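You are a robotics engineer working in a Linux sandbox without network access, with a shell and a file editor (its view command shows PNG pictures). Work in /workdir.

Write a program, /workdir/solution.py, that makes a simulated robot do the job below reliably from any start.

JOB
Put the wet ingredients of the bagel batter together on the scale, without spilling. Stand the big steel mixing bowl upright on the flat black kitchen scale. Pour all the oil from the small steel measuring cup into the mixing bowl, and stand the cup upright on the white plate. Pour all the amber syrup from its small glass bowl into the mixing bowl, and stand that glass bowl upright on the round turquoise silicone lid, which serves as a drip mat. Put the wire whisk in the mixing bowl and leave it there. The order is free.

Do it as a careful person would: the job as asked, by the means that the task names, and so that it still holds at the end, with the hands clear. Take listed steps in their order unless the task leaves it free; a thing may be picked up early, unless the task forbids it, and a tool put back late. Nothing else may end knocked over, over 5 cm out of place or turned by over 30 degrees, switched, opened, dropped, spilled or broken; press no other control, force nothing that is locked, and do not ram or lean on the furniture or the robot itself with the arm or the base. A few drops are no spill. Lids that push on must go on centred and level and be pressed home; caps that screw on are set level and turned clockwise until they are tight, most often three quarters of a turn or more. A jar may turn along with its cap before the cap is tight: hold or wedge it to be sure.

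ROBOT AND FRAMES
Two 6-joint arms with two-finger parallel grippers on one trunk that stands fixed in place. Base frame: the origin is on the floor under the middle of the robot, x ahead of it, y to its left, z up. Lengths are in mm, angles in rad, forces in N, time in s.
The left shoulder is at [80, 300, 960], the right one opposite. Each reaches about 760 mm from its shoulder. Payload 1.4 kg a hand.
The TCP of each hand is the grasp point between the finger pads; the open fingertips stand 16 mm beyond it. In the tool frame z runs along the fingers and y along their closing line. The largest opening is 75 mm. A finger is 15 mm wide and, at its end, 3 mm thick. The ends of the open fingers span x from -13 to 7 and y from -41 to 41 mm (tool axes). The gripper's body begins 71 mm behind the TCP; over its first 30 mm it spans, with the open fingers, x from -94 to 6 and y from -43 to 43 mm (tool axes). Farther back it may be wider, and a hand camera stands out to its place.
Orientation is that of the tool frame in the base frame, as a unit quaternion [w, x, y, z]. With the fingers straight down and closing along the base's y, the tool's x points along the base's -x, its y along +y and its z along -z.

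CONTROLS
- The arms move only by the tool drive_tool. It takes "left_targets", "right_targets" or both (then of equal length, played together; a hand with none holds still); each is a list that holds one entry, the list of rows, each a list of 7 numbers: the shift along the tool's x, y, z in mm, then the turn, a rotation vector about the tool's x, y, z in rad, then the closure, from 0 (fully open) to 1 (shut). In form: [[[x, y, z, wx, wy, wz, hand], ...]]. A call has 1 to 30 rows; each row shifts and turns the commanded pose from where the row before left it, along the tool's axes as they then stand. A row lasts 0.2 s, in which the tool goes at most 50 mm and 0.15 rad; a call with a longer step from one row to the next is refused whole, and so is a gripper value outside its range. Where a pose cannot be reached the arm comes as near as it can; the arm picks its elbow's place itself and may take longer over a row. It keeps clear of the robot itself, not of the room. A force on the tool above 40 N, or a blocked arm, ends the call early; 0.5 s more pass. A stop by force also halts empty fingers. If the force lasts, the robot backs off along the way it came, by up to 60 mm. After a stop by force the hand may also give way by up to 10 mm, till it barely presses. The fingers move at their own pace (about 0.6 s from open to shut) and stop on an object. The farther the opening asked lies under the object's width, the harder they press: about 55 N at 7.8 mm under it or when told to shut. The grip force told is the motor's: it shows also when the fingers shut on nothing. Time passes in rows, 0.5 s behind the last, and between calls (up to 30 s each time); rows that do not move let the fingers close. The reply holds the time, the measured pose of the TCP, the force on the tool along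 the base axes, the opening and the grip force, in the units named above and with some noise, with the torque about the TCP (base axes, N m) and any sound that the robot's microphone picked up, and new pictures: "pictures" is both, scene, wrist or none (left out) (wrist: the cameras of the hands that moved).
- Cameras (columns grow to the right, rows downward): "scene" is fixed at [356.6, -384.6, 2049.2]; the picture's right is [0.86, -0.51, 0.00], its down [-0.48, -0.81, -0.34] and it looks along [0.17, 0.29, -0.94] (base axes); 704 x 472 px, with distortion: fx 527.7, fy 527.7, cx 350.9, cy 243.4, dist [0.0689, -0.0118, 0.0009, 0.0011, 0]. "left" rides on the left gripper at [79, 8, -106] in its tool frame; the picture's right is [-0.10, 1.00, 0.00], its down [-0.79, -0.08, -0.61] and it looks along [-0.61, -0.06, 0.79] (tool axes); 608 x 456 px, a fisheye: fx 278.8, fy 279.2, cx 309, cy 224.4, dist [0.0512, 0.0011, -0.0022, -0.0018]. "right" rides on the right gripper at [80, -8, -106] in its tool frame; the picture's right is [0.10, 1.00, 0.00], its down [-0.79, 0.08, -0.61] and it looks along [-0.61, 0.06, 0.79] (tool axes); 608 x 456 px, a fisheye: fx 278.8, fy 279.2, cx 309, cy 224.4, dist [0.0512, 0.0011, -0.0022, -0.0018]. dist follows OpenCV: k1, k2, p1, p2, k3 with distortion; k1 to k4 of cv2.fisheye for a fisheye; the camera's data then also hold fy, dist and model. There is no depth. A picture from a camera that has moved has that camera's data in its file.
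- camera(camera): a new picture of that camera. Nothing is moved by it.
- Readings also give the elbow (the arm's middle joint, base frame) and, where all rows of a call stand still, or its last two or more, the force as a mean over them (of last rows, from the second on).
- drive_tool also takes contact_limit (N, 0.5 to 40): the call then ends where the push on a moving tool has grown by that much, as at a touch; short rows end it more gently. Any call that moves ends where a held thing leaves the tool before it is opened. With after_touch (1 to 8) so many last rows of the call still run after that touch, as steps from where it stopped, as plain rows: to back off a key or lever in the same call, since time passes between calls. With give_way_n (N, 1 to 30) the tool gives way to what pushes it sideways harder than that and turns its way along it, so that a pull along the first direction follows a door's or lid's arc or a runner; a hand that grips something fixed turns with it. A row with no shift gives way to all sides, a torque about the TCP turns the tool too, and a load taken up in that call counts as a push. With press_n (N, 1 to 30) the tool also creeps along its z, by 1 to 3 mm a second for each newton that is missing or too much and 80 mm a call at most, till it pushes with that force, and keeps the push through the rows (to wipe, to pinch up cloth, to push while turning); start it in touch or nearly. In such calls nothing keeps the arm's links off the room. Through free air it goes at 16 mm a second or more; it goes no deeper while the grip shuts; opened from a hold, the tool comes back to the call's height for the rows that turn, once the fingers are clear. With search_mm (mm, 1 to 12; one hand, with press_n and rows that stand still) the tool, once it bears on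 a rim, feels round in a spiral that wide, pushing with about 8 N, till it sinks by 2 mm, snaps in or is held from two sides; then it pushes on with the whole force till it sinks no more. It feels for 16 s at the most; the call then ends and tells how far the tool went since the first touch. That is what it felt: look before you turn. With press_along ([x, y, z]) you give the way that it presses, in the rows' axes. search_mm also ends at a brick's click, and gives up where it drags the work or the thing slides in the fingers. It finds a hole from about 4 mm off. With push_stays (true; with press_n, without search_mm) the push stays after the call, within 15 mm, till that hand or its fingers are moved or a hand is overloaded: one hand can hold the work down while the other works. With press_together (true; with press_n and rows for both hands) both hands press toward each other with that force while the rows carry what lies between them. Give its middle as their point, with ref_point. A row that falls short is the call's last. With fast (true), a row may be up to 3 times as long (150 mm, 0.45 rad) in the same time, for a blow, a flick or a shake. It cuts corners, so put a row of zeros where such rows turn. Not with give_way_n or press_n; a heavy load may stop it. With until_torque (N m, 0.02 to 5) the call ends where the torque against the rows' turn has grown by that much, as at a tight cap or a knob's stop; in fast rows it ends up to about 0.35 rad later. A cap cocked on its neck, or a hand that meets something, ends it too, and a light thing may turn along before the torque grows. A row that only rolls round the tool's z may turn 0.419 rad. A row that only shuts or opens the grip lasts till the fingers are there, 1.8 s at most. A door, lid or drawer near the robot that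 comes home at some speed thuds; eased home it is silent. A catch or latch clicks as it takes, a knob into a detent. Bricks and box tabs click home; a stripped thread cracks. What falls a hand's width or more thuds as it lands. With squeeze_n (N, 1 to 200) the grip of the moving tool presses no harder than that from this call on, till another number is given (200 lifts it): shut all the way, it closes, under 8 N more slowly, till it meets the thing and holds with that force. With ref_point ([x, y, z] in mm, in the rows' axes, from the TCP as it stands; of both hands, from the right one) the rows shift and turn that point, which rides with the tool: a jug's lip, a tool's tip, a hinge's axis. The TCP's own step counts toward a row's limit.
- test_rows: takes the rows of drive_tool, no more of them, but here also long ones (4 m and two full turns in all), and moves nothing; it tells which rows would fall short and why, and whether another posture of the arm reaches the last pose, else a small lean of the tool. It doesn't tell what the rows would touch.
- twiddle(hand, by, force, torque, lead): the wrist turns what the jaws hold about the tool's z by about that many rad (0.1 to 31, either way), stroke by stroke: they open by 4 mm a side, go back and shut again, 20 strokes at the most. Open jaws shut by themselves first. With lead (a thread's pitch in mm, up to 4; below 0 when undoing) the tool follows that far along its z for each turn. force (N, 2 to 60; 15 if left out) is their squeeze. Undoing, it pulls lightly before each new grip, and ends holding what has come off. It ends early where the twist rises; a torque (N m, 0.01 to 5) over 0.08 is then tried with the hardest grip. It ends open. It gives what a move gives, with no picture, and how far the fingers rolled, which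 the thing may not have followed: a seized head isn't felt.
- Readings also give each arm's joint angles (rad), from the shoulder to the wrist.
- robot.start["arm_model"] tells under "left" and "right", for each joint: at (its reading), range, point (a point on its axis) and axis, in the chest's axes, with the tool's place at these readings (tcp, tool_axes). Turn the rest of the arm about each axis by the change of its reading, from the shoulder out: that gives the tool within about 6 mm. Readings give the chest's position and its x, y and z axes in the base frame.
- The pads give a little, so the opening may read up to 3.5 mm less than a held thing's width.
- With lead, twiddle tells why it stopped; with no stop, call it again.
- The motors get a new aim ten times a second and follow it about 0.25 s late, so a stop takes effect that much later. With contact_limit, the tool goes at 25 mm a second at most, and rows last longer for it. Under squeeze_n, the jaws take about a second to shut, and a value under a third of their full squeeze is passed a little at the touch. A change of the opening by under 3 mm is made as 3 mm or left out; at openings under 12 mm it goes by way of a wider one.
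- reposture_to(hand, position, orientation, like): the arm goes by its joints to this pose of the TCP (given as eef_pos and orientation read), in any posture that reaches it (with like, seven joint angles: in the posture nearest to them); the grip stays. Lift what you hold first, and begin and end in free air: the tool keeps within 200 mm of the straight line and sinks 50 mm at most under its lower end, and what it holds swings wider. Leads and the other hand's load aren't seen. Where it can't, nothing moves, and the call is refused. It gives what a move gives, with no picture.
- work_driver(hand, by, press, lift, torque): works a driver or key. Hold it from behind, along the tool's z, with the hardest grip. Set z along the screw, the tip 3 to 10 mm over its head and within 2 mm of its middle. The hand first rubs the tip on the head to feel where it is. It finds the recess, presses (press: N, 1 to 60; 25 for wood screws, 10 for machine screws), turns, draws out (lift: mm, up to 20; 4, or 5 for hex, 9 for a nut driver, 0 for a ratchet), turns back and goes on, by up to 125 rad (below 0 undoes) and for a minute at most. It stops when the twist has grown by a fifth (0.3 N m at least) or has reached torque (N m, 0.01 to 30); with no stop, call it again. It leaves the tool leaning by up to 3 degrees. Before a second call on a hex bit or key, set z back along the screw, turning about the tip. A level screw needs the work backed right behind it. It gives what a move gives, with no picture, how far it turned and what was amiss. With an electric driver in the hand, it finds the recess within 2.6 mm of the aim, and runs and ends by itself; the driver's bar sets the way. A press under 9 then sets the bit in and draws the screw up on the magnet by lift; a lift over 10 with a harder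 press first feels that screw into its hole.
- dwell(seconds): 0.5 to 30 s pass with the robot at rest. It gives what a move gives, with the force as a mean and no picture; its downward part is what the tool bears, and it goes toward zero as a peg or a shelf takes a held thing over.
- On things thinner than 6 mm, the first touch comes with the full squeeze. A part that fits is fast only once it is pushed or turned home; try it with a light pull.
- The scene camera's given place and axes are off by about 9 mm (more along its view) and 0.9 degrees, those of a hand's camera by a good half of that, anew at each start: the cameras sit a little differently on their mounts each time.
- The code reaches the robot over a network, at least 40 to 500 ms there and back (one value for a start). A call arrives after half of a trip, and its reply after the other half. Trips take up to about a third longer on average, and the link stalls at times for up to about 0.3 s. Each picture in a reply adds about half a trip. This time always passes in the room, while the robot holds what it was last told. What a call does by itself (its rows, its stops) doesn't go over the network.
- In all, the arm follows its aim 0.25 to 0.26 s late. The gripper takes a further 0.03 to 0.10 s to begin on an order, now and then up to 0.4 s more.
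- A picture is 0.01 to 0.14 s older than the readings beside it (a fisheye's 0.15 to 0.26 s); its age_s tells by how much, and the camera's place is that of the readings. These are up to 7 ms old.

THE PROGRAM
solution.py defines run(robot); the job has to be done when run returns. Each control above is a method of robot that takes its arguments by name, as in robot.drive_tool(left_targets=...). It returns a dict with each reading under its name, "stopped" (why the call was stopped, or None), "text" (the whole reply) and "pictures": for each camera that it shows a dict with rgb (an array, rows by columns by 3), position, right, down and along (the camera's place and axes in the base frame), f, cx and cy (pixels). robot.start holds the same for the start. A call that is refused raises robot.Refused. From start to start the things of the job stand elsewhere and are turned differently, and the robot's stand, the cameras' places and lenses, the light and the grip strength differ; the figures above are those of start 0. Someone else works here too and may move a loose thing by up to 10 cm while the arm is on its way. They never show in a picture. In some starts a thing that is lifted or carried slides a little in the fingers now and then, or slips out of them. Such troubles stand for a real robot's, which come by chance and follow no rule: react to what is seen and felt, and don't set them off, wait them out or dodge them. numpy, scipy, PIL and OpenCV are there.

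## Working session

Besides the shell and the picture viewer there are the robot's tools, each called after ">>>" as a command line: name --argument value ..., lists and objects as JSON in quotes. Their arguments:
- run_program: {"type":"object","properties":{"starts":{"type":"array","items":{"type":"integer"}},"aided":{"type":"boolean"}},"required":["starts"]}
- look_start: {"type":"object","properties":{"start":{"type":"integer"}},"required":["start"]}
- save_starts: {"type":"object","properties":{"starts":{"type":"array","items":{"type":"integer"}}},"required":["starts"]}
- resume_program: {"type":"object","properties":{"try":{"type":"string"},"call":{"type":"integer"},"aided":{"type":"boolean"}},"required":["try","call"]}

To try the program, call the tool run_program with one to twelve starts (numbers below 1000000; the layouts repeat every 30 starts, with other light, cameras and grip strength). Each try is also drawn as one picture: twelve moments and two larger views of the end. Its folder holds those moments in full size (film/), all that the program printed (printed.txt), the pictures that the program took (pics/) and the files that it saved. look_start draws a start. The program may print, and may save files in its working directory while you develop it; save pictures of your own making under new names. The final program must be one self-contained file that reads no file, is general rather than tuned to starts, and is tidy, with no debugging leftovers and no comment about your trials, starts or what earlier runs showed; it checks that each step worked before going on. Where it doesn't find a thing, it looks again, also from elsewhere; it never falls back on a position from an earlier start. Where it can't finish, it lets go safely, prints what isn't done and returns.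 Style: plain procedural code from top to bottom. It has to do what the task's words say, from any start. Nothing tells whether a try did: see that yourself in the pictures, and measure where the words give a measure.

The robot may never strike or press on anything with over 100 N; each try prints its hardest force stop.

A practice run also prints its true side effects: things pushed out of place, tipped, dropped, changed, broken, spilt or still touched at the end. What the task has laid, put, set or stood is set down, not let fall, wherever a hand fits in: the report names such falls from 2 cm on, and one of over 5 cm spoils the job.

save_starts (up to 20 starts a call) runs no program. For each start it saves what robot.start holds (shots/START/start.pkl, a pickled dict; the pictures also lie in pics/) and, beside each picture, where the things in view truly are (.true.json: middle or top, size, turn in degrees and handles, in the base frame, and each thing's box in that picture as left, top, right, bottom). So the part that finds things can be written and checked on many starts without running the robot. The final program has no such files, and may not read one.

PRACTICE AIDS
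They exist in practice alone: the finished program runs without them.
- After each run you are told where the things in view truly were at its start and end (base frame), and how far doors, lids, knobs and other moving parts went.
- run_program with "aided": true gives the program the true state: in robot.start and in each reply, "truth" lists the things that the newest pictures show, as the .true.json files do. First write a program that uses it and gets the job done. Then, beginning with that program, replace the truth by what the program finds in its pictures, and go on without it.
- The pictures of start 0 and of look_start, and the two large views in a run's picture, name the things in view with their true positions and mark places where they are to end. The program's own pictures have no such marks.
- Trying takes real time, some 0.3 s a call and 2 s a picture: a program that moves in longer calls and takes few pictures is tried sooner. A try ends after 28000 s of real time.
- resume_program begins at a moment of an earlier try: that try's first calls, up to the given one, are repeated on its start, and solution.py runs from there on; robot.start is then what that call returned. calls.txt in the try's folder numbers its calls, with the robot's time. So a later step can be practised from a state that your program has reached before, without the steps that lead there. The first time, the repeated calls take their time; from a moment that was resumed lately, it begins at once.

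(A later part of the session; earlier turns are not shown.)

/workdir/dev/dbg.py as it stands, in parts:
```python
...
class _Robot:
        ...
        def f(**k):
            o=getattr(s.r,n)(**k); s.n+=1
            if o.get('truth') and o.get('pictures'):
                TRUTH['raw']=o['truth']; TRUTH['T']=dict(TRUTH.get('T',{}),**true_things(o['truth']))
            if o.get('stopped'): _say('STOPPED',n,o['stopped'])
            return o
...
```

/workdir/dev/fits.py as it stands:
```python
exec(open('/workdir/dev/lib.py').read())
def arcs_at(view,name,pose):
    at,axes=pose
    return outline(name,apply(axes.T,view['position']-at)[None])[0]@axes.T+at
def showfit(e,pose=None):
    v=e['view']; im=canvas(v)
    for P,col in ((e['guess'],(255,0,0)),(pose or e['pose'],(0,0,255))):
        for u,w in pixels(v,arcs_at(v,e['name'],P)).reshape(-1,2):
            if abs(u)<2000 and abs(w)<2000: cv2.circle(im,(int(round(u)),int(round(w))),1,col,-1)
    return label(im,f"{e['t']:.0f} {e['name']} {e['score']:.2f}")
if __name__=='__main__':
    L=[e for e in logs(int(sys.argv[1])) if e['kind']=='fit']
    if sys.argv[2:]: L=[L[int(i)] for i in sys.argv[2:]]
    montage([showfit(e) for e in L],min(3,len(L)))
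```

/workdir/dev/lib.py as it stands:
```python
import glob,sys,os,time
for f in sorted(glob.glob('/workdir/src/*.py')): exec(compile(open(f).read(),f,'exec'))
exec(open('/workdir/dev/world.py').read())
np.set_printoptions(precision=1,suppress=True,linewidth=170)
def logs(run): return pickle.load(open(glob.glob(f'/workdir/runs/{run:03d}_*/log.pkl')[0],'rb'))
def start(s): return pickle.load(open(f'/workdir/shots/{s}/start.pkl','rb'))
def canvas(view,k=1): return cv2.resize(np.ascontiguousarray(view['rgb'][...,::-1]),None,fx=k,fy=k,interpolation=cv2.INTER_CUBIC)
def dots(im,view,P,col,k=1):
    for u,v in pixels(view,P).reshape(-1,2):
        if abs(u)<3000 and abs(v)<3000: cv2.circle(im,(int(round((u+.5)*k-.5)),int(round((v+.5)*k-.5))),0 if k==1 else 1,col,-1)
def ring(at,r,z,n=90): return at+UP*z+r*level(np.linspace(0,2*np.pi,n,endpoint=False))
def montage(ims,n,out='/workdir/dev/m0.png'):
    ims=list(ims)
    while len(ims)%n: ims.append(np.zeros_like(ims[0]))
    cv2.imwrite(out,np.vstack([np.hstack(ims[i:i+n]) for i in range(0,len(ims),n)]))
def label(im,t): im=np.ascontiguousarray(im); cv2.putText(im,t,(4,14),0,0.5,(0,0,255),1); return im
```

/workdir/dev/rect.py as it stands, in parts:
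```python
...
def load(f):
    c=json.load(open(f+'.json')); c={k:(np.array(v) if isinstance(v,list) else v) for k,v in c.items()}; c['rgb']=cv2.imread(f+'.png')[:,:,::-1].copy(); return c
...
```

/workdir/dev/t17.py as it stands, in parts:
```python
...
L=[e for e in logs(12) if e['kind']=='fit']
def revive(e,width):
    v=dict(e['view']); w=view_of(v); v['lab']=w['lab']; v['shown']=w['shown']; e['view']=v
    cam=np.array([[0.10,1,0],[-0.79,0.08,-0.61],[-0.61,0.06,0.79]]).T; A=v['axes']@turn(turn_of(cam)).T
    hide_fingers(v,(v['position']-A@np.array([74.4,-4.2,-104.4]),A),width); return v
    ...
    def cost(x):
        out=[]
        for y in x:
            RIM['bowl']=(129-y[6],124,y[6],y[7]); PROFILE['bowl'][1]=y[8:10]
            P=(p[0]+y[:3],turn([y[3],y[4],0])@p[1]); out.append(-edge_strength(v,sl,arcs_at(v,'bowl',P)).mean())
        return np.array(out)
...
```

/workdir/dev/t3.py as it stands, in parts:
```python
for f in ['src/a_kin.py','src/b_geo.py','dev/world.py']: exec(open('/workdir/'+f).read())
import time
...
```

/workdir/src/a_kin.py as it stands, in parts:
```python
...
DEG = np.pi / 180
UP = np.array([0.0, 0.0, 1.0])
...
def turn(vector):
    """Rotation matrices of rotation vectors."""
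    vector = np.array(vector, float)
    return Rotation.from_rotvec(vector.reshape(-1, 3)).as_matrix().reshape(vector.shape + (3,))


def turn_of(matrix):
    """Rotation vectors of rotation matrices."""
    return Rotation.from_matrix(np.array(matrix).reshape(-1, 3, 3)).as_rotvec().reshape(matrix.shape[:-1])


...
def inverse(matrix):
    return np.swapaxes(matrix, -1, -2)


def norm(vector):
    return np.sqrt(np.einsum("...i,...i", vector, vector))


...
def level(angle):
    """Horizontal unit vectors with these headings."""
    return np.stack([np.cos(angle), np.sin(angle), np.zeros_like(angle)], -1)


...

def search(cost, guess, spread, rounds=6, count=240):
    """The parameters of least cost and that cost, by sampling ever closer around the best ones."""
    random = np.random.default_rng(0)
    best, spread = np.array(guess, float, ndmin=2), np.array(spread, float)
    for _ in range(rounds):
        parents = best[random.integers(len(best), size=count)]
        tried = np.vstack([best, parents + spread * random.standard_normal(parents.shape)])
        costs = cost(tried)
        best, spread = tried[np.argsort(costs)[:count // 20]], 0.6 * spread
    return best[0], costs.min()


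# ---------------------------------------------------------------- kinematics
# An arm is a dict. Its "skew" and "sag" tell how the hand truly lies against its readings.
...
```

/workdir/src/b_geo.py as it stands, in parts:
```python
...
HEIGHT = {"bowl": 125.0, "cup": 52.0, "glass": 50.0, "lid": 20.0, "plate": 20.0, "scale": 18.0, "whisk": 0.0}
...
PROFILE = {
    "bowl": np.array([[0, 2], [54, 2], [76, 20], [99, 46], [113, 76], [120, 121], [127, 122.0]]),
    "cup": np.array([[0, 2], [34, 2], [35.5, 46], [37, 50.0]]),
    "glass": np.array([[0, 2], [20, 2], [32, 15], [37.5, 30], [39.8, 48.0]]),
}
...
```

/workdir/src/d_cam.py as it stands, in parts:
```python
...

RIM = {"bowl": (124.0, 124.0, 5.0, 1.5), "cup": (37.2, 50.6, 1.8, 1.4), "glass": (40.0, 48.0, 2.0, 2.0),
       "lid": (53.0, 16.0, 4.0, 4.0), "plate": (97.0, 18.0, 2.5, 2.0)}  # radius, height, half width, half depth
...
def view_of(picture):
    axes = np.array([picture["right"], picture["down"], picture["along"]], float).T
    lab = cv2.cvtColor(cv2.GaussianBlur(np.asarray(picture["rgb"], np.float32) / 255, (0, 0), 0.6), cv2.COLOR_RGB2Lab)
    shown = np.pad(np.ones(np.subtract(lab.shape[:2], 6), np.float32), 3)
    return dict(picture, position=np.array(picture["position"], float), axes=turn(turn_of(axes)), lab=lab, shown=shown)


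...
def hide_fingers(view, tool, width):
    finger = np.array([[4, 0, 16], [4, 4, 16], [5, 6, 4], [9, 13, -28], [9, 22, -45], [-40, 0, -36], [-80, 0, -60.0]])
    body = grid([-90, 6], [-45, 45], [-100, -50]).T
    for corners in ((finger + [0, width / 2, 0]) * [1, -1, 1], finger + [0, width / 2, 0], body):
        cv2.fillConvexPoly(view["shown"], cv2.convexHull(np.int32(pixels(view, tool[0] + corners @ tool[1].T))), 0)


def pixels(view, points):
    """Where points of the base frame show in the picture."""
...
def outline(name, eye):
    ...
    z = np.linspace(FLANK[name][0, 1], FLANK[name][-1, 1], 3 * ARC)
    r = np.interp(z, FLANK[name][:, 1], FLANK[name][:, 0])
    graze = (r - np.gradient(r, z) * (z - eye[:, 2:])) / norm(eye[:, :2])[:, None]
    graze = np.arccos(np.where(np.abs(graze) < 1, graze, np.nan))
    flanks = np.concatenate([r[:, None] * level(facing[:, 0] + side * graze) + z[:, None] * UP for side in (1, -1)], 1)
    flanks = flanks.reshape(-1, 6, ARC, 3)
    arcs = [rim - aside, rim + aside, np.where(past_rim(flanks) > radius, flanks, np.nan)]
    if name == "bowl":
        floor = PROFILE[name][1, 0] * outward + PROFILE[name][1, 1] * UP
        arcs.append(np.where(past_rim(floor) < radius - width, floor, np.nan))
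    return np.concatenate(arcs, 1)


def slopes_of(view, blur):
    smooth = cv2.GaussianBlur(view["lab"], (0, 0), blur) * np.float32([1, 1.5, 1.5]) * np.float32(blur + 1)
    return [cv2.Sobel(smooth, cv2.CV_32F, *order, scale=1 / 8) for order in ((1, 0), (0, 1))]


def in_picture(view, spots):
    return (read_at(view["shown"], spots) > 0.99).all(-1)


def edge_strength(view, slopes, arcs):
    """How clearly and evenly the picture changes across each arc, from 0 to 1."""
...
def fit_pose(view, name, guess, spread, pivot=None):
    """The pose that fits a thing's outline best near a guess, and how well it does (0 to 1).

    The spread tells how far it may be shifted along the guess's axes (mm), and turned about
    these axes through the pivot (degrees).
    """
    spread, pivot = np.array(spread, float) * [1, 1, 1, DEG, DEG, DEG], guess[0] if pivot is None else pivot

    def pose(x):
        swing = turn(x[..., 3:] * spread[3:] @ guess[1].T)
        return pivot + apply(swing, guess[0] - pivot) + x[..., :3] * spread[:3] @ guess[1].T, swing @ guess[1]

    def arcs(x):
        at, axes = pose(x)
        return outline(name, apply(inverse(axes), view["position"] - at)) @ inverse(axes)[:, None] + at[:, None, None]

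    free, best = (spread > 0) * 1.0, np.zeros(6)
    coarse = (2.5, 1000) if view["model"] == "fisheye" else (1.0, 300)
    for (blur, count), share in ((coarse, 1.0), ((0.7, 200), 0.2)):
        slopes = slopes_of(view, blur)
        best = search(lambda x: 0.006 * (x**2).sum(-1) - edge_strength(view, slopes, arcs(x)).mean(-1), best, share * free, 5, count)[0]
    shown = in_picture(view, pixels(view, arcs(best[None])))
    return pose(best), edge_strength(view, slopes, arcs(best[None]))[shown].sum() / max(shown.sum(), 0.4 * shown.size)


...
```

View /workdir/dev/m0.png

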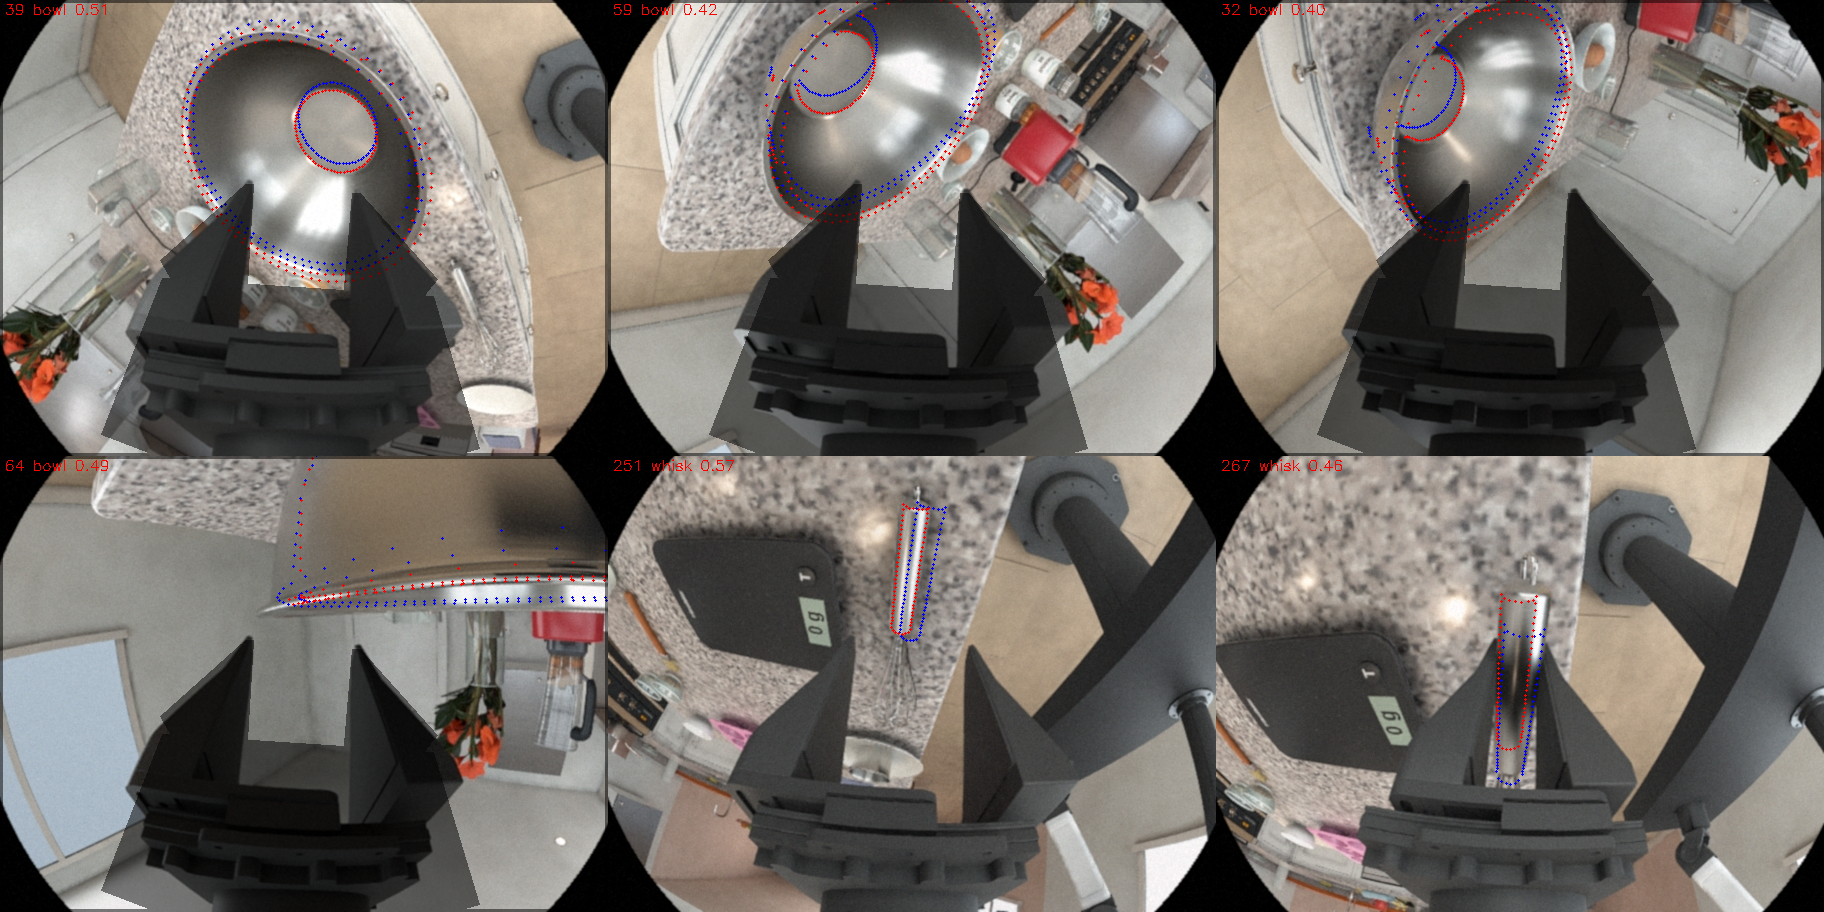

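```bash
cd /workdir && python3 - <<'EOF'
s=open('src/a_kin.py').read()
a=s.index('def search'); b=s.index('# ---------------------------------------------------------------- kinematics')
s=s[:a]+'''def search(cost, guess, spread, rounds=10, count=160):
    """The parameters of least cost and that cost, by breeding the best samples with ever less noise."""
    random = np.random.default_rng(0)
    best, spread = np.array(guess, float, ndmin=2), np.array(spread, float)
    for share in np.geomspace(1, 0.04, rounds):
        one, two, three = best[random.integers(len(best), size=(3, count))]
        bred = one + random.random((count, 1))**2 * (two - three) + share * spread * random.standard_normal(one.shape)
        tried = np.vstack([best, bred])
        costs = cost(tried)
        best = tried[np.argsort(costs)[:count // 8]]
    return best[0], costs.min()


'''+s[b:]
open('src/a_kin.py','w').write(s)
s=open('src/d_cam.py').read()
s=s.replace('"bowl": (124.0, 124.0, 5.0, 1.5)','"bowl": (124.8, 124.0, 4.2, 1.2)')
a=s.index('    free, best = (spread > 0)'); b=s.index('    shown = in_picture(view, pixels(view, arcs(best')
s=s[:a]+'''    free, best = (spread > 0) * 1.0, np.zeros(6)
    coarse = (COARSE_BLUR, COARSE_COUNT) if view["model"] == "fisheye" else (1.0, 100)
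    for (blur, count), share in ((coarse, 1.0), ((0.7, FINE_COUNT), FINE_SHARE)):
        slopes = slopes_of(view, blur)
        best = search(lambda x: 0.006 * (x**2).sum(-1) - edge_strength(view, slopes, arcs(x)).mean(-1), best, share * free, ROUNDS, count)[0]
'''+s[b:]
s=s.replace('ARC = 6\n','ARC = 6\nCOARSE_BLUR, COARSE_COUNT, FINE_COUNT, FINE_SHARE, ROUNDS = 2.5, 500, 200, 0.3, 12\n')
open('src/d_cam.py','w').write(s)
s=open('src/b_geo.py').read()
s=s.replace('[54, 2], [76, 20]','[55.5, 2], [76, 20]')
open('src/b_geo.py','w').write(s)
EOF
cat > dev/t18.py <<'EOF'
exec(open('/workdir/dev/t17.py').read().split("ims=[]")[0])
ims=[]
for i in (1,4,0,5,3,2):
    e=L[i]; v=revive(e,50)
    for COARSE_BLUR,COARSE_COUNT,FINE_COUNT,FINE_SHARE,ROUNDS in ((2.5,500,200,.3,12),(1.5,500,200,.3,12),(4,500,400,.4,12),(1.5,1500,800,.4,25)):
        t=time.time(); p,sc=fit_pose(v,'bowl',e['guess'],(12,12,7,3,3,0),e['pivot'])
        print(i,COARSE_BLUR,f'{sc:.3f}',p[0]+p[1][:,2]*124-e['truth']['bowl'][0]-124*UP,p[1][:2,2]/DEG,f'{time.time()-t:.1f}s')
    e['score']=sc; ims.append(showfit(e,p))
montage(ims,3)
EOF
python3 dev/t18.py
```

```text
1 2.5 0.548 [2.2 0.2 9.3] [-2.1  0.9] 0.8s
1 1.5 0.549 [2.1 0.3 9.5] [-2.1  0.9] 0.8s
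1 4 0.549 [2.2 0.2 9.5] [-2.1  0.8] 1.0s
1 1.5 0.548 [2.3 0.1 9.2] [-2.   0.8] 6.8s
4 2.5 0.459 [-4.2 -6.6  9.7] [-4.4  3.5] 0.9s
4 1.5 0.458 [-4.  -6.6  9.5] [-4.4  3.4] 0.9s
4 4 0.459 [-4.1 -6.6  9.7] [-4.4  3.4] 1.3s
4 1.5 0.460 [-4.2 -6.6  9.7] [-4.4  3.4] 7.6s
0 2.5 0.436 [ 5.7 -5.5  7. ] [-1.8  2.6] 1.1s
0 1.5 0.434 [ 1.7 -0.   6.4] [-3.  4.] 1.1s
0 4 0.436 [ 5.8 -5.7  6.8] [-1.9  2.6] 1.2s
0 1.5 0.436 [ 5.6 -5.4  7. ] [-1.8  2.6] 7.9s
5 2.5 0.501 [ 2.7 13.4 -6.8] [6.4 0.8] 1.1s
5 1.5 0.570 [ 5.1 -5.1 -6.5] [6.5 0.6] 1.1s
5 4 0.345 [3.9 7.9 5.6] [ 0.5 -1.3] 1.4s
5 1.5 0.573 [ 2.9 -4.6 -6.3] [6.4 0.7] 8.1s
3 2.5 0.519 [2.9 1.1 8. ] [-2.1  1.4] 0.8s
3 1.5 0.519 [2.  0.5 8.1] [-2.3  1.1] 0.9s
3 4 0.519 [2.  0.3 7.9] [-2.3  1. ] 1.3s
3 1.5 0.519 [2.1 0.3 7.9] [-2.3  1.1] 6.9s
2 2.5 0.442 [-3.4 -6.8  9.3] [-3.9  2.8] 0.9s
2 1.5 0.440 [ 3.  -4.1  0.7] [-3.9  4.8] 0.8s
2 4 0.441 [-3.3 -6.9  8.9] [-4.   2.9] 1.0s
2 1.5 0.443 [-3.5 -6.7  9.4] [-3.9  3. ] 6.3s
```

View /workdir/dev/m0.png

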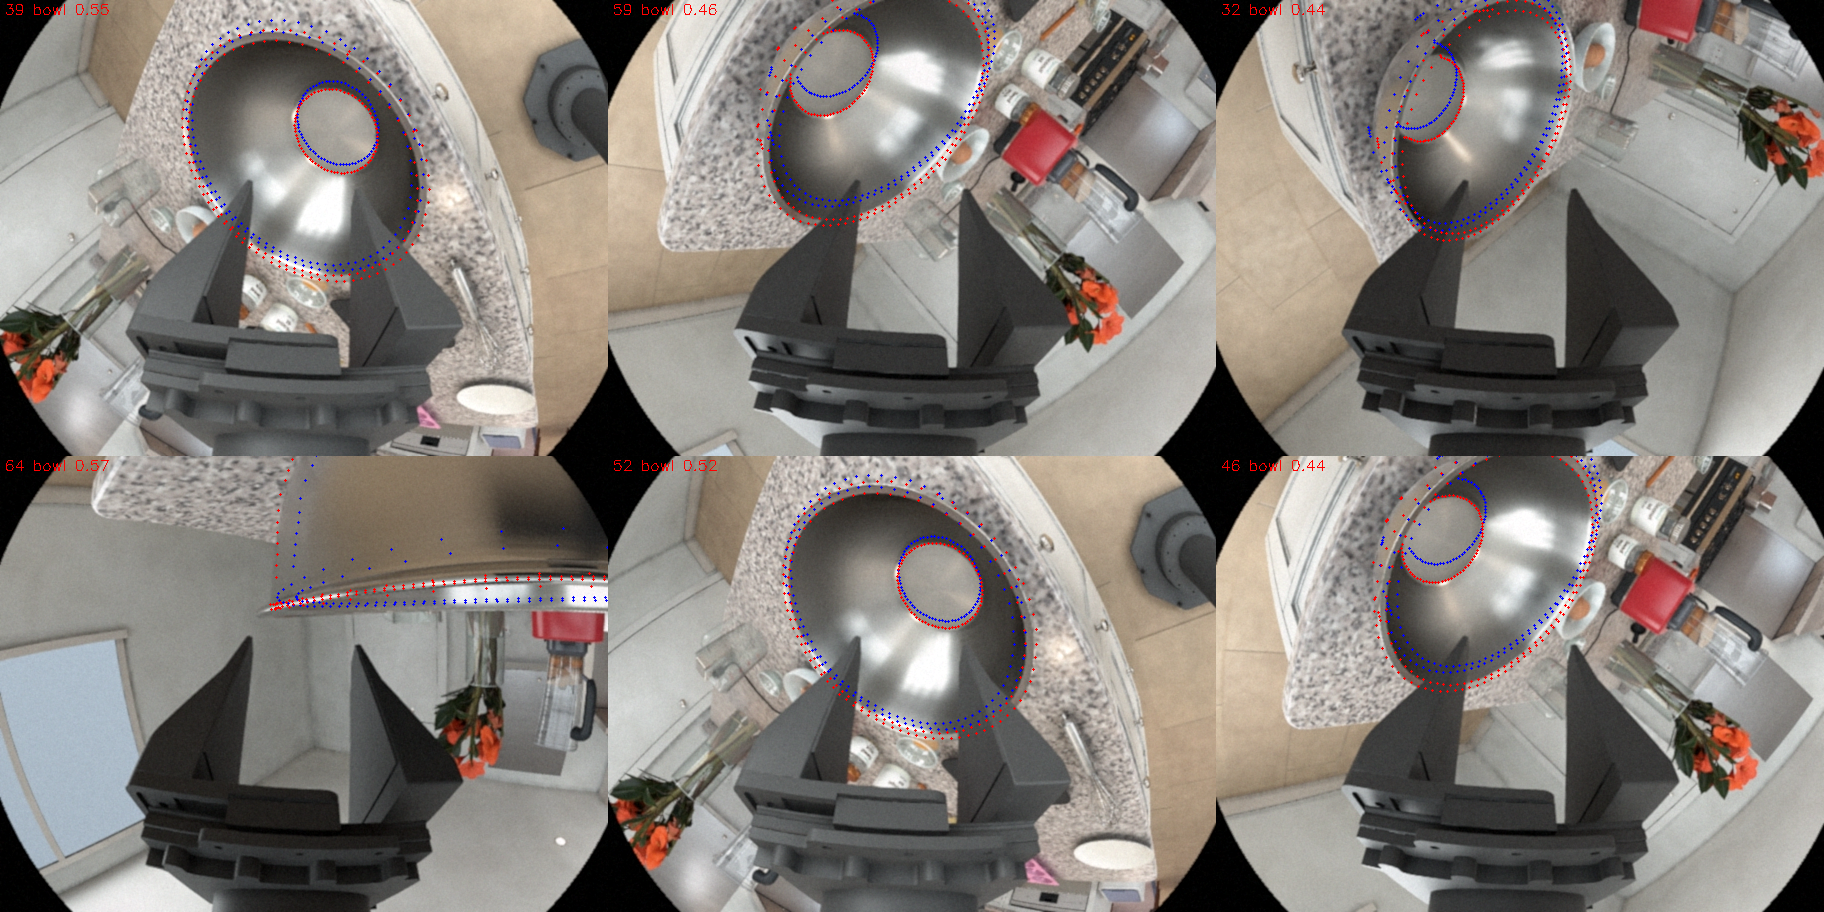

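```bash
cd /workdir && cat > dev/t19.py <<'EOF'
exec(open('/workdir/dev/t17.py').read().split("ims=[]")[0])
ims=[]
th=np.linspace(0,2*np.pi,144,endpoint=False).reshape(24,6); O=level(th)
for i in (1,4,0,2):
    e=L[i]; v=revive(e,50); sl=slopes_of(v,0.8)
    p,sc=fit_pose(v,'bowl',e['guess'],(12,12,7,3,3,0),e['pivot'])
    def pts(x):
        x=x[:,None,None,:]; el=1+x[...,8:9]*np.cos(2*th)[...,None]/129+x[...,9:10]*np.sin(2*th)[...,None]/129
        outer=129*O*el; inner=x[...,5:6]*O*el; floor=x[...,6:7]*O-x[...,7:8]*UP
        P=np.concatenate([outer,inner,floor],1)
        R=turn(np.c_[x[:,0,0,3:5]*DEG,np.zeros(len(x))])@p[1]
        return P@inverse(R)[:,None]+p[0]+124*p[1][:,2]+x[...,:3]
    x,c=search(lambda x:-edge_strength(v,sl,pts(x)).mean(-1),[0,0,0,0,0,120.5,55.5,122,0,0],[4,4,4,1.5,1.5,1,1.5,6,1.5,1.5],30,600)
    print(i,round(-c,3),x,(turn(np.r_[x[3:5]*DEG,0])@p[1])[:2,2]/DEG)
    im=canvas(v,2); dots(im,v,pts(x[None])[0,:,::2],(0,0,255),2); ims.append(im[:640,200:1000])
montage(ims,2)
EOF
python3 dev/t19.py
```

```text
1 0.612 [ 10.9  -1.6  -8.8   0.6   4.  128.8  57.4 115.6   3.6  -1.8] [2.  0.3]
4 0.531 [ 15.1 -12.5  -8.7   5.4   1.7 128.9  58.5 124.4  -0.6  -9.4] [-2.7 -1.9]
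0 0.503 [  3.   -6.9  -5.9   1.8  -1.3 129.   57.6 122.7  -6.2  -1.6] [-3.1  0.9]
2 0.53 [  7.4   7.8  -2.2  -4.7   4.9 128.8  56.4 114.4   7.4   5.6] [1.  7.5]
```

View /workdir/dev/m0.png

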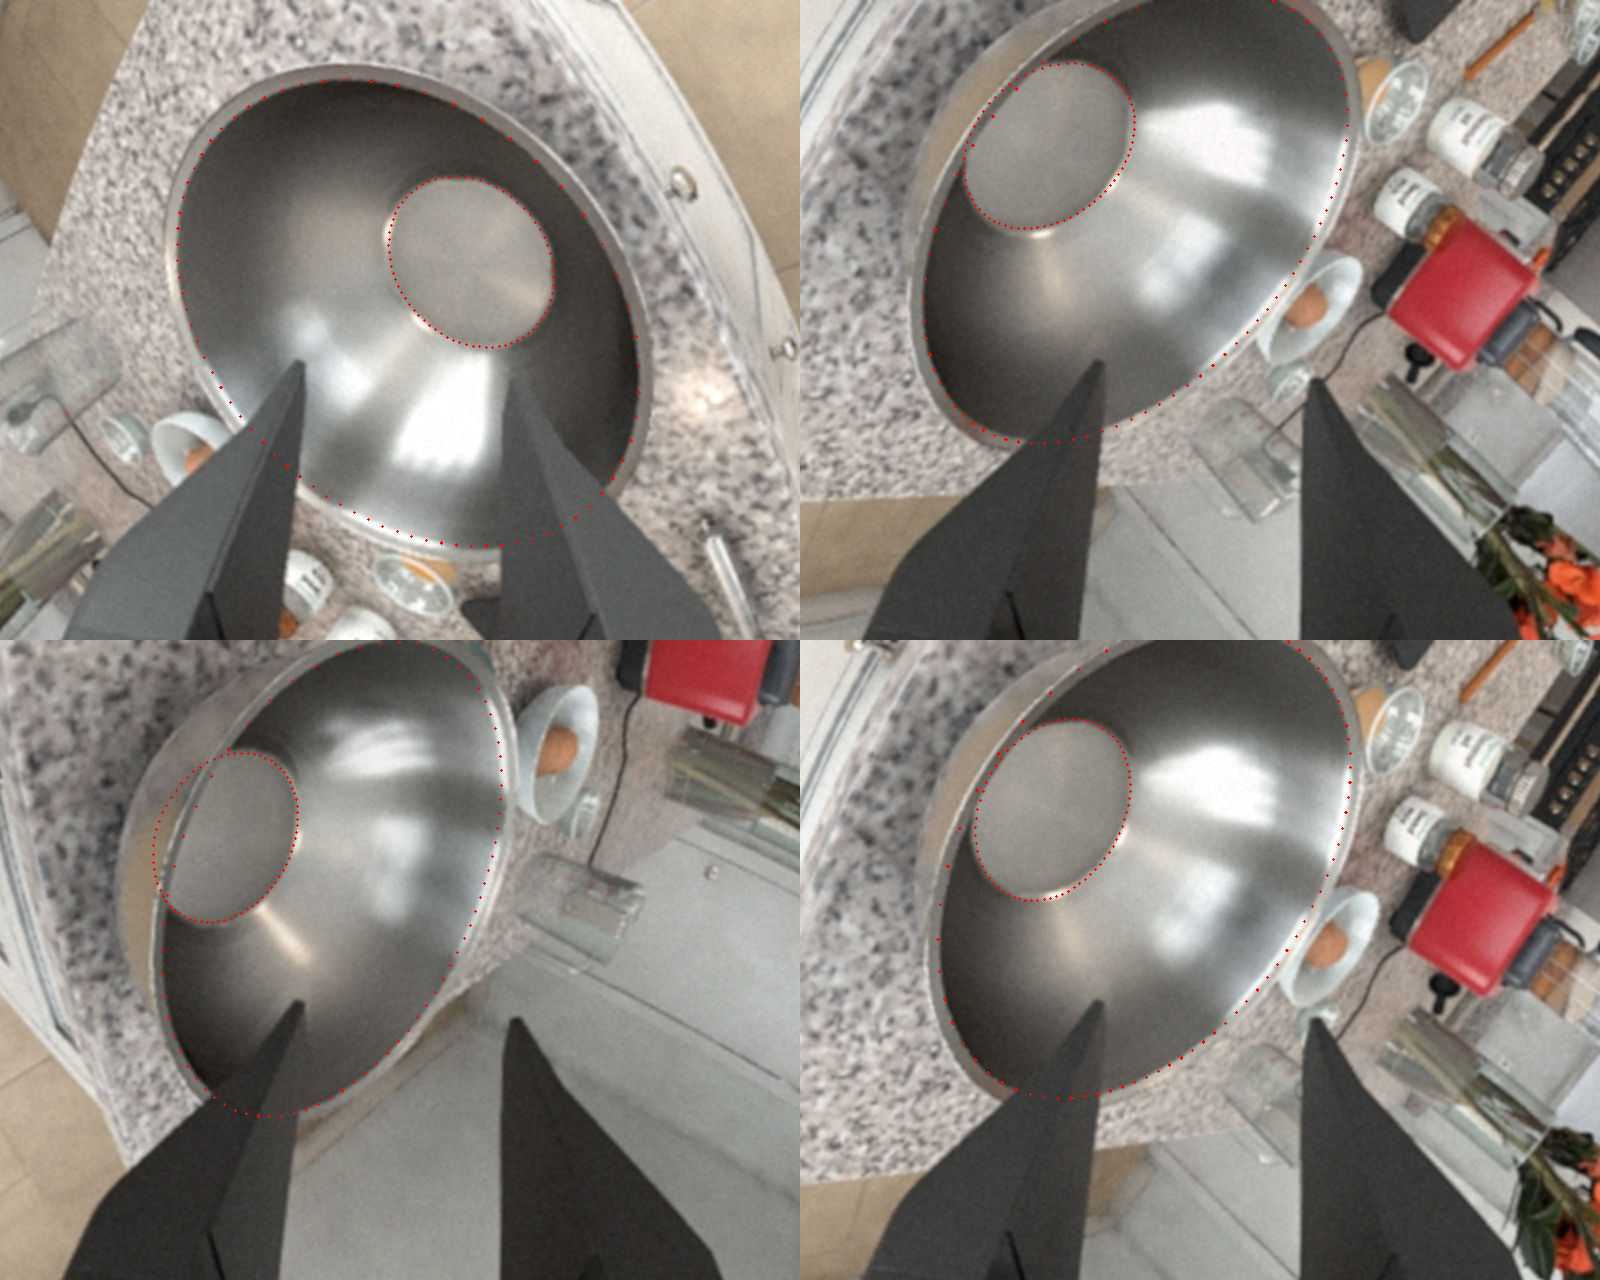

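```bash
cd /workdir && cat > dev/t19.py <<'EOF'
exec(open('/workdir/dev/t17.py').read().split("ims=[]")[0])
ims=[]
th=np.linspace(0,2*np.pi,144,endpoint=False).reshape(24,6); O=level(th)
for i in (1,4,0,2,3):
    e=L[i]; v=revive(e,50); sl=slopes_of(v,0.8)
    p,sc=fit_pose(v,'bowl',e['guess'],(12,12,7,3,3,0),e['pivot'])
    def pts(x):
        x=x[:,None,None,:]
        inner=120.5*O+0*x[...,:1]; outer=np.clip(x[...,5:6],126,134)*O+np.clip(x[...,8:9],-4,3)*UP; floor=x[...,6:7]*O-x[...,7:8]*UP
        P=np.concatenate([outer,inner,floor],1)
        R=turn(np.c_[x[:,0,0,3:5]*DEG,np.zeros(len(x))])@p[1]
        return P@inverse(R)[:,None]+p[0]+124*p[1][:,2]+x[...,:3]
    x,c=search(lambda x:-(edge_strength(v,sl,pts(x))*np.repeat([1,2,1],24)).mean(-1),[0,0,0,0,0,129,55,116,0],[4,4,4,1.5,1.5,1,1.5,6,1.5],30,800)
    print(i,round(-c,3),x,(turn(np.r_[x[3:5]*DEG,0])@p[1])[:2,2]/DEG,p[0]+124*p[1][:,2]+x[:3]-e['truth']['bowl'][0]-124*UP)
    im=canvas(v,2); dots(im,v,pts(x[None])[0,:,::2],(0,0,255),2); ims.append(im[:640,200:1000])
montage(ims[:4],2)
EOF
python3 dev/t19.py; grep -h -A3 '"steel mixing' shots/*/pics/000_scene.true.json | head -0; python3 -c "
import json,glob
print({tuple(t['size']) for f in glob.glob('/workdir/shots/*/pics/000_scene.true.json') for t in json.load(open(f))['things'] if t['name'] in('steel mixing bowl','whisk')})"
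```

```text
1 0.745 [ -1.5  -0.8   0.4   0.3   1.2 123.6  54.3 115.   -8.3] [-0.8  0.6] [ 0.7 -0.6  9.8]
4 0.651 [ -0.2  -1.1   1.3   0.4   2.  126.5  54.4 117.7   7.5] [-2.5  3. ] [-4.4 -7.7 10.9]
0 0.609 [ 29.7 -10.2   0.7   0.9   6.9 126.1  60.9 134.8  -3.2] [5.1 1.8] [ 35.4 -15.8   7.6]
2 0.641 [ -6.4   3.7   0.6  -2.6   2.5 126.5  52.4 107.2  -8.9] [-1.4  5.5] [-9.8 -3.   9.9]
3 0.729 [ -2.1  -0.4   2.    0.5   1.2 125.9  54.7 115.5  -3.4] [-0.9  0.8] [ 0.8  0.7 10. ]
{(260.0, 256.0, 125.0), (289.0, 56.0, 53.0)}
```

View /workdir/dev/m0.png

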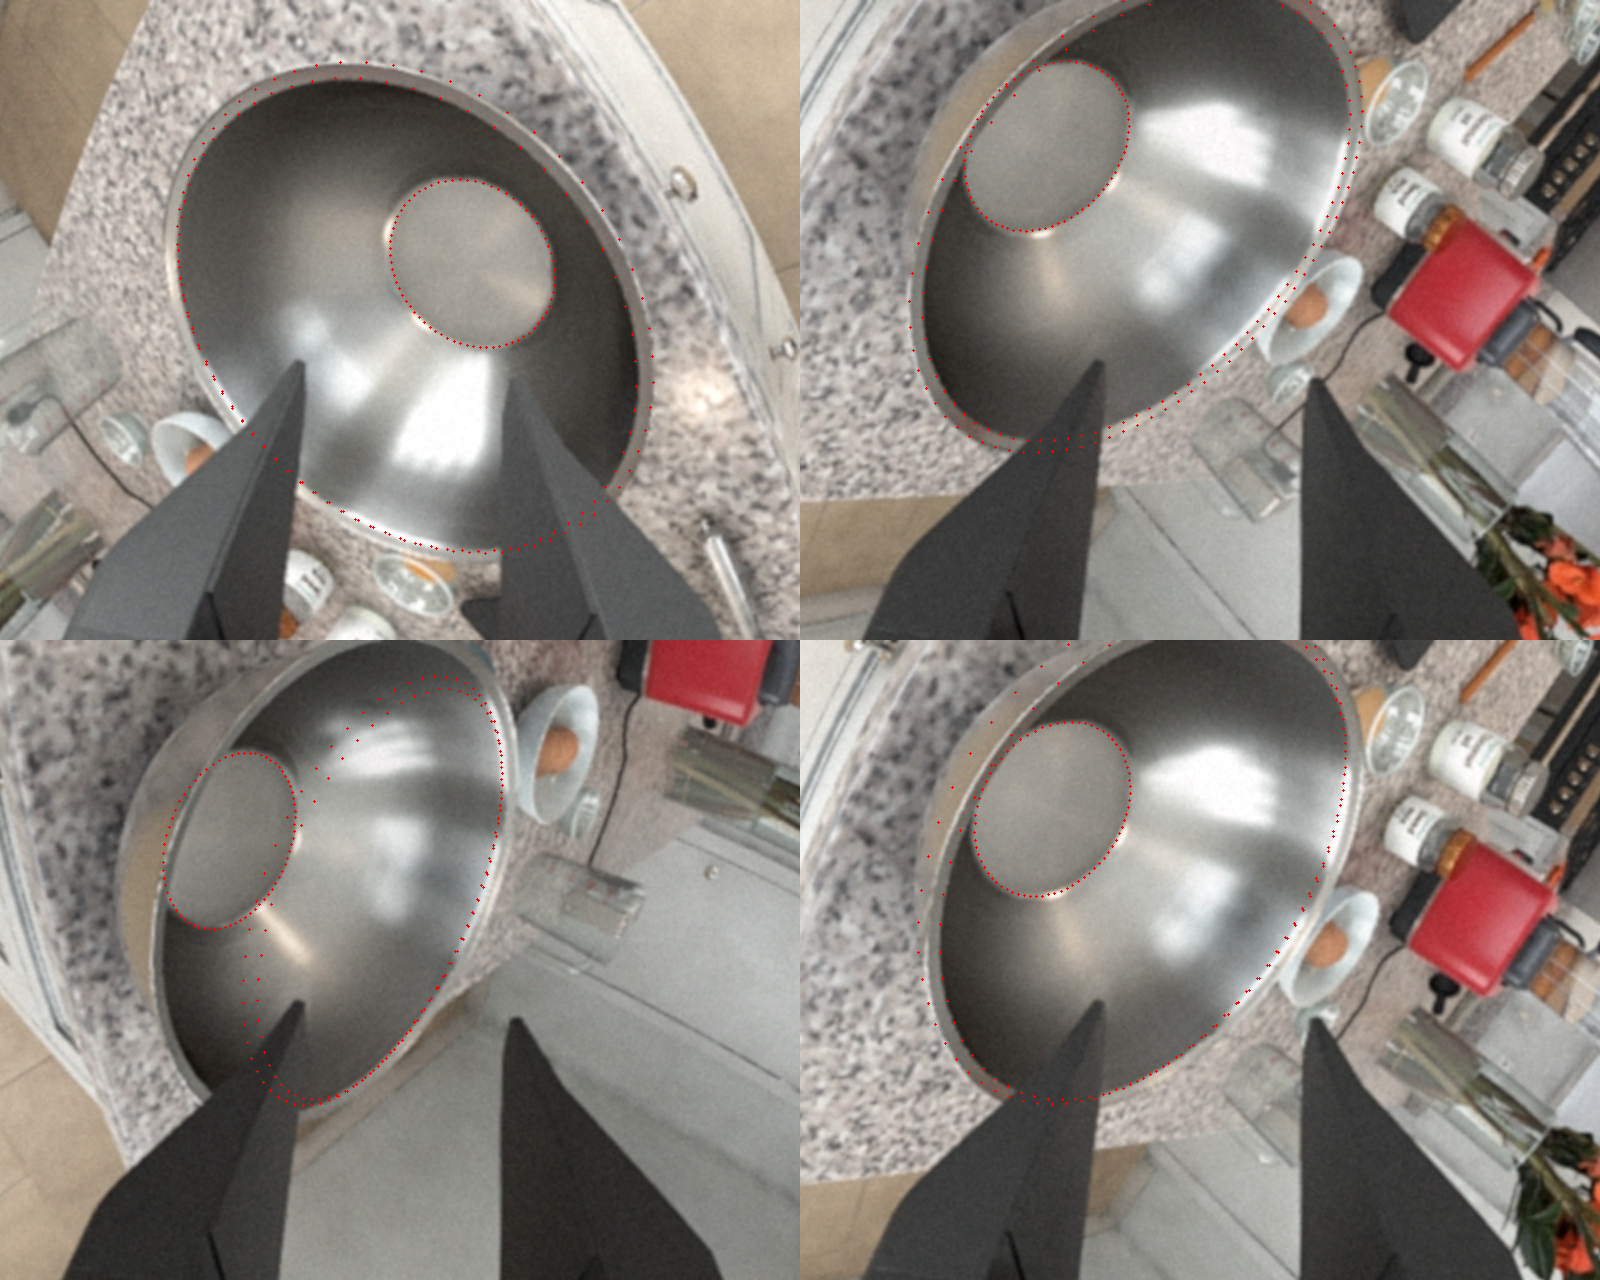

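```bash
cd /workdir && python3 - <<'EOF'
def sub(f,a,b):
    s=open(f).read(); assert a in s,(f,a); open(f,'w').write(s.replace(a,b))
sub('src/b_geo.py','[[0, 2], [55.5, 2], [76, 20]','[[0, 6], [54.5, 6], [76, 21]')
sub('src/d_cam.py','floor = PROFILE[name][1, 0] * outward + PROFILE[name][1, 1] * UP','floor = 54.5 * outward + 9 * UP')
sub('src/d_cam.py','''    smooth = cv2.GaussianBlur(view["lab"], (0, 0), blur) * np.float32([1, 1.5, 1.5]) * np.float32(blur + 1)
''','''    smooth = cv2.GaussianBlur(view["lab"], (0, 0), blur) - BAND * cv2.GaussianBlur(view["lab"], (0, 0), 2 * blur + 1.5)
    smooth *= np.float32([1, 1.5, 1.5]) * np.float32(blur + 1) * (1 + BAND * 0.5)
''')
sub('src/d_cam.py','ARC = 6\n','ARC = 6\nBAND = 1\n')
EOF
cat > dev/t20.py <<'EOF'
exec(open('/workdir/dev/fits.py').read().split("if __name__")[0])
L=[e for e in logs(12) if e['kind']=='fit']
def revive(e):
    v=dict(e['view']); w=view_of(v); v['lab']=w['lab']; v['shown']=w['shown']; e['view']=v
    s=1 if v['position'][1]<50 else -1
    cam=np.array([[0.10*s,1,0],[-0.79,0.08*s,-0.61],[-0.61,0.06*s,0.79]]).T; A=v['axes']@turn(turn_of(cam)).T
    width={'bowl':50,'whisk':56}.get(e['name'],38) if e['spread'][0]!=3 and e['name'] not in('lid','plate') else 6
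    hide_fingers(v,(v['position']-A@(np.array([74.4,-4.2,-104.4]) if s>0 else np.array([80.7,6,-104.4])),A),width); return v
for i,e in enumerate(L[:18]):
    v=revive(e); out=f"{i:2d} {e['name']:5s}"
    sp=e['spread'] if e['name']!='whisk' else (16,16,3,0,2,4)
    for BAND in (0,1):
        p,sc=fit_pose(v,e['name'],e['guess'],sp,e['pivot']); top=HEIGHT[e['name']]*UP
        false=[fit_pose(v,e['name'],(e['guess'][0]+d,e['guess'][1]),sp,e['pivot']) for d in 75*level(np.array([0.5,2.6,4.7]))]
        out+=f" | {sc:.2f} {(p[0]+p[1]@top-top-e['guess'][0]).round()} {(p[1][:2,2]/DEG).round()} false "+' '.join(f"{f[1]:.2f}"+('*' if norm(f[0]-p[0])<10 else ' ') for f in false)
    print(out)
EOF
python3 dev/t20.py
```

```text
Traceback (most recent call last):
  File "/workdir/dev/t20.py", line 15, in <module>
    out+=f" | {sc:.2f} {(p[0]+p[1]@top-top-e['guess'][0]).round()} {(p[1][:2,2]/DEG).round()} false "+' '.join(f"{f[1]:.2f}"+('*' if norm(f[0]-p[0])<10 else ' ') for f in false)
                                                                                                      ~~~~~~~~^^^^^^^^^^^^^^^^^^^^^^^^^^^^^^^^^^^^^^^^^^^^^^^^^^^^^^^^^^^^^^^^^^^
  File "/workdir/dev/t20.py", line 15, in <genexpr>
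    out+=f" | {sc:.2f} {(p[0]+p[1]@top-top-e['guess'][0]).round()} {(p[1][:2,2]/DEG).round()} false "+' '.join(f"{f[1]:.2f}"+('*' if norm(f[0]-p[0])<10 else ' ') for f in false)
                                                                                                                                          ~~~~^~~~~
ValueError: setting an array element with a sequence. The requested array has an inhomogeneous shape after 2 dimensions. The detected shape was (2, 3) + inhomogeneous part.
```

```bash
cd /workdir && sed -i 's/norm(f\[0\]-p\[0\])/norm(f[0][0]-p[0])/' dev/t20.py && python3 dev/t20.py
```

```text
 0 bowl  | 0.43 [-3. -7.  7.] [-3.  3.] false 0.25  0.24  0.36  | 0.43 [-2. -8.  8.] [-2.  2.] false 0.27  0.19  0.29 
 1 bowl  | 0.43 [5. 6. 0.] [0. 0.] false 0.15  0.18  0.18  | 0.41 [3. 9. 0.] [0. 0.] false 0.12  0.15  0.11 
 2 bowl  | 0.46 [ -2. -13.   2.] [-4.  4.] false 0.29  0.23  0.37* | 0.43 [ -0. -13.   4.] [-2.  3.] false 0.24  0.17  0.34*
 3 bowl  | 0.42 [-0.  5.  0.] [0. 0.] false 0.15  0.17  0.18  | 0.41 [4. 9. 0.] [0. 0.] false 0.10  0.15  0.13 
 4 bowl  | 0.44 [ -4. -10.   4.] [-4.  4.] false 0.28  0.22  0.35  | 0.42 [ -1. -11.   5.] [-2.  4.] false 0.17  0.16  0.32*
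 5 bowl  | 0.34 [1. 3. 5.] [ 1. -1.] false 0.33  0.22  0.29  | 0.35 [-1. -1.  7.] [-1. -1.] false 0.27  0.23  0.28 
 6 glass | 0.59 [-1.  2.  9.] [-2. -3.] false 0.40  0.30  0.42  | 0.56 [-1.  2.  9.] [-1. -3.] false 0.41  0.27  0.38 
 7 glass | 0.47 [ 1. -4. -1.] [0. 0.] false 0.28  0.27  0.27  | 0.41 [ 0. -5. -1.] [ 0. -0.] false 0.26  0.23  0.20 
 8 glass | 0.50 [ 1. -1. -1.] [-1.  1.] false 0.41  0.39  0.19  | 0.44 [ 2. -1. -2.] [-0.  2.] false 0.38  0.34  0.16 
 9 lid   | 0.59 [ 2. -2. -5.] [-0.  0.] false 0.58* 0.59* 0.58* | 0.48 [ 1. -2. -4.] [-1.  0.] false 0.25  0.48* 0.45*
10 glass | 0.50 [ -4. -29. -11.] [ -1. -36.] false 0.32  0.20  0.06  | 0.42 [ -1. -32. -13.] [ -1. -36.] false 0.26  0.26  0.02 
11 cup   | 0.45 [ 4.  2. 13.] [-0.  1.] false 0.39  0.27  0.31  | 0.51 [8. 5. 9.] [-0. -0.] false 0.50* 0.25  0.28 
12 cup   | 0.45 [-2. 10. -3.] [-3. -3.] false 0.33  0.25  0.32  | 0.41 [ 1. 10. -3.] [-0. -3.] false 0.25  0.24  0.31 
13 cup   | 0.53 [ 1. -2. -8.] [ 3. -2.] false 0.37  0.42  0.33  | 0.47 [ 2. -2. -7.] [ 3. -3.] false 0.42  0.38  0.33 
14 plate | 0.62 [ 10. -11.   1.] [-2. -1.] false 0.62* 0.25  0.62* | 0.57 [ 10. -11.   1.] [-2. -0.] false 0.57* 0.24  0.57*
15 cup   | 0.51 [  5.  35. -14.] [ 0. 38.] false 0.49  0.28  0.23  | 0.50 [  3.  34. -13.] [ 0. 38.] false 0.50  0.26  0.22 
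16 whisk | 0.55 [ 9.  3. -8.] [-0. -1.] false 0.38  0.35  0.51  | 0.57 [ 9.  3. -9.] [-0. -1.] false 0.58* 0.33  0.43 
17 whisk | 0.51 [-4. -4. -1.] [ 0. -4.] false 0.52  0.52  0.50  | 0.49 [ 0. -7.  3.] [ 0. -6.] false 0.44  0.47  0.40 
```

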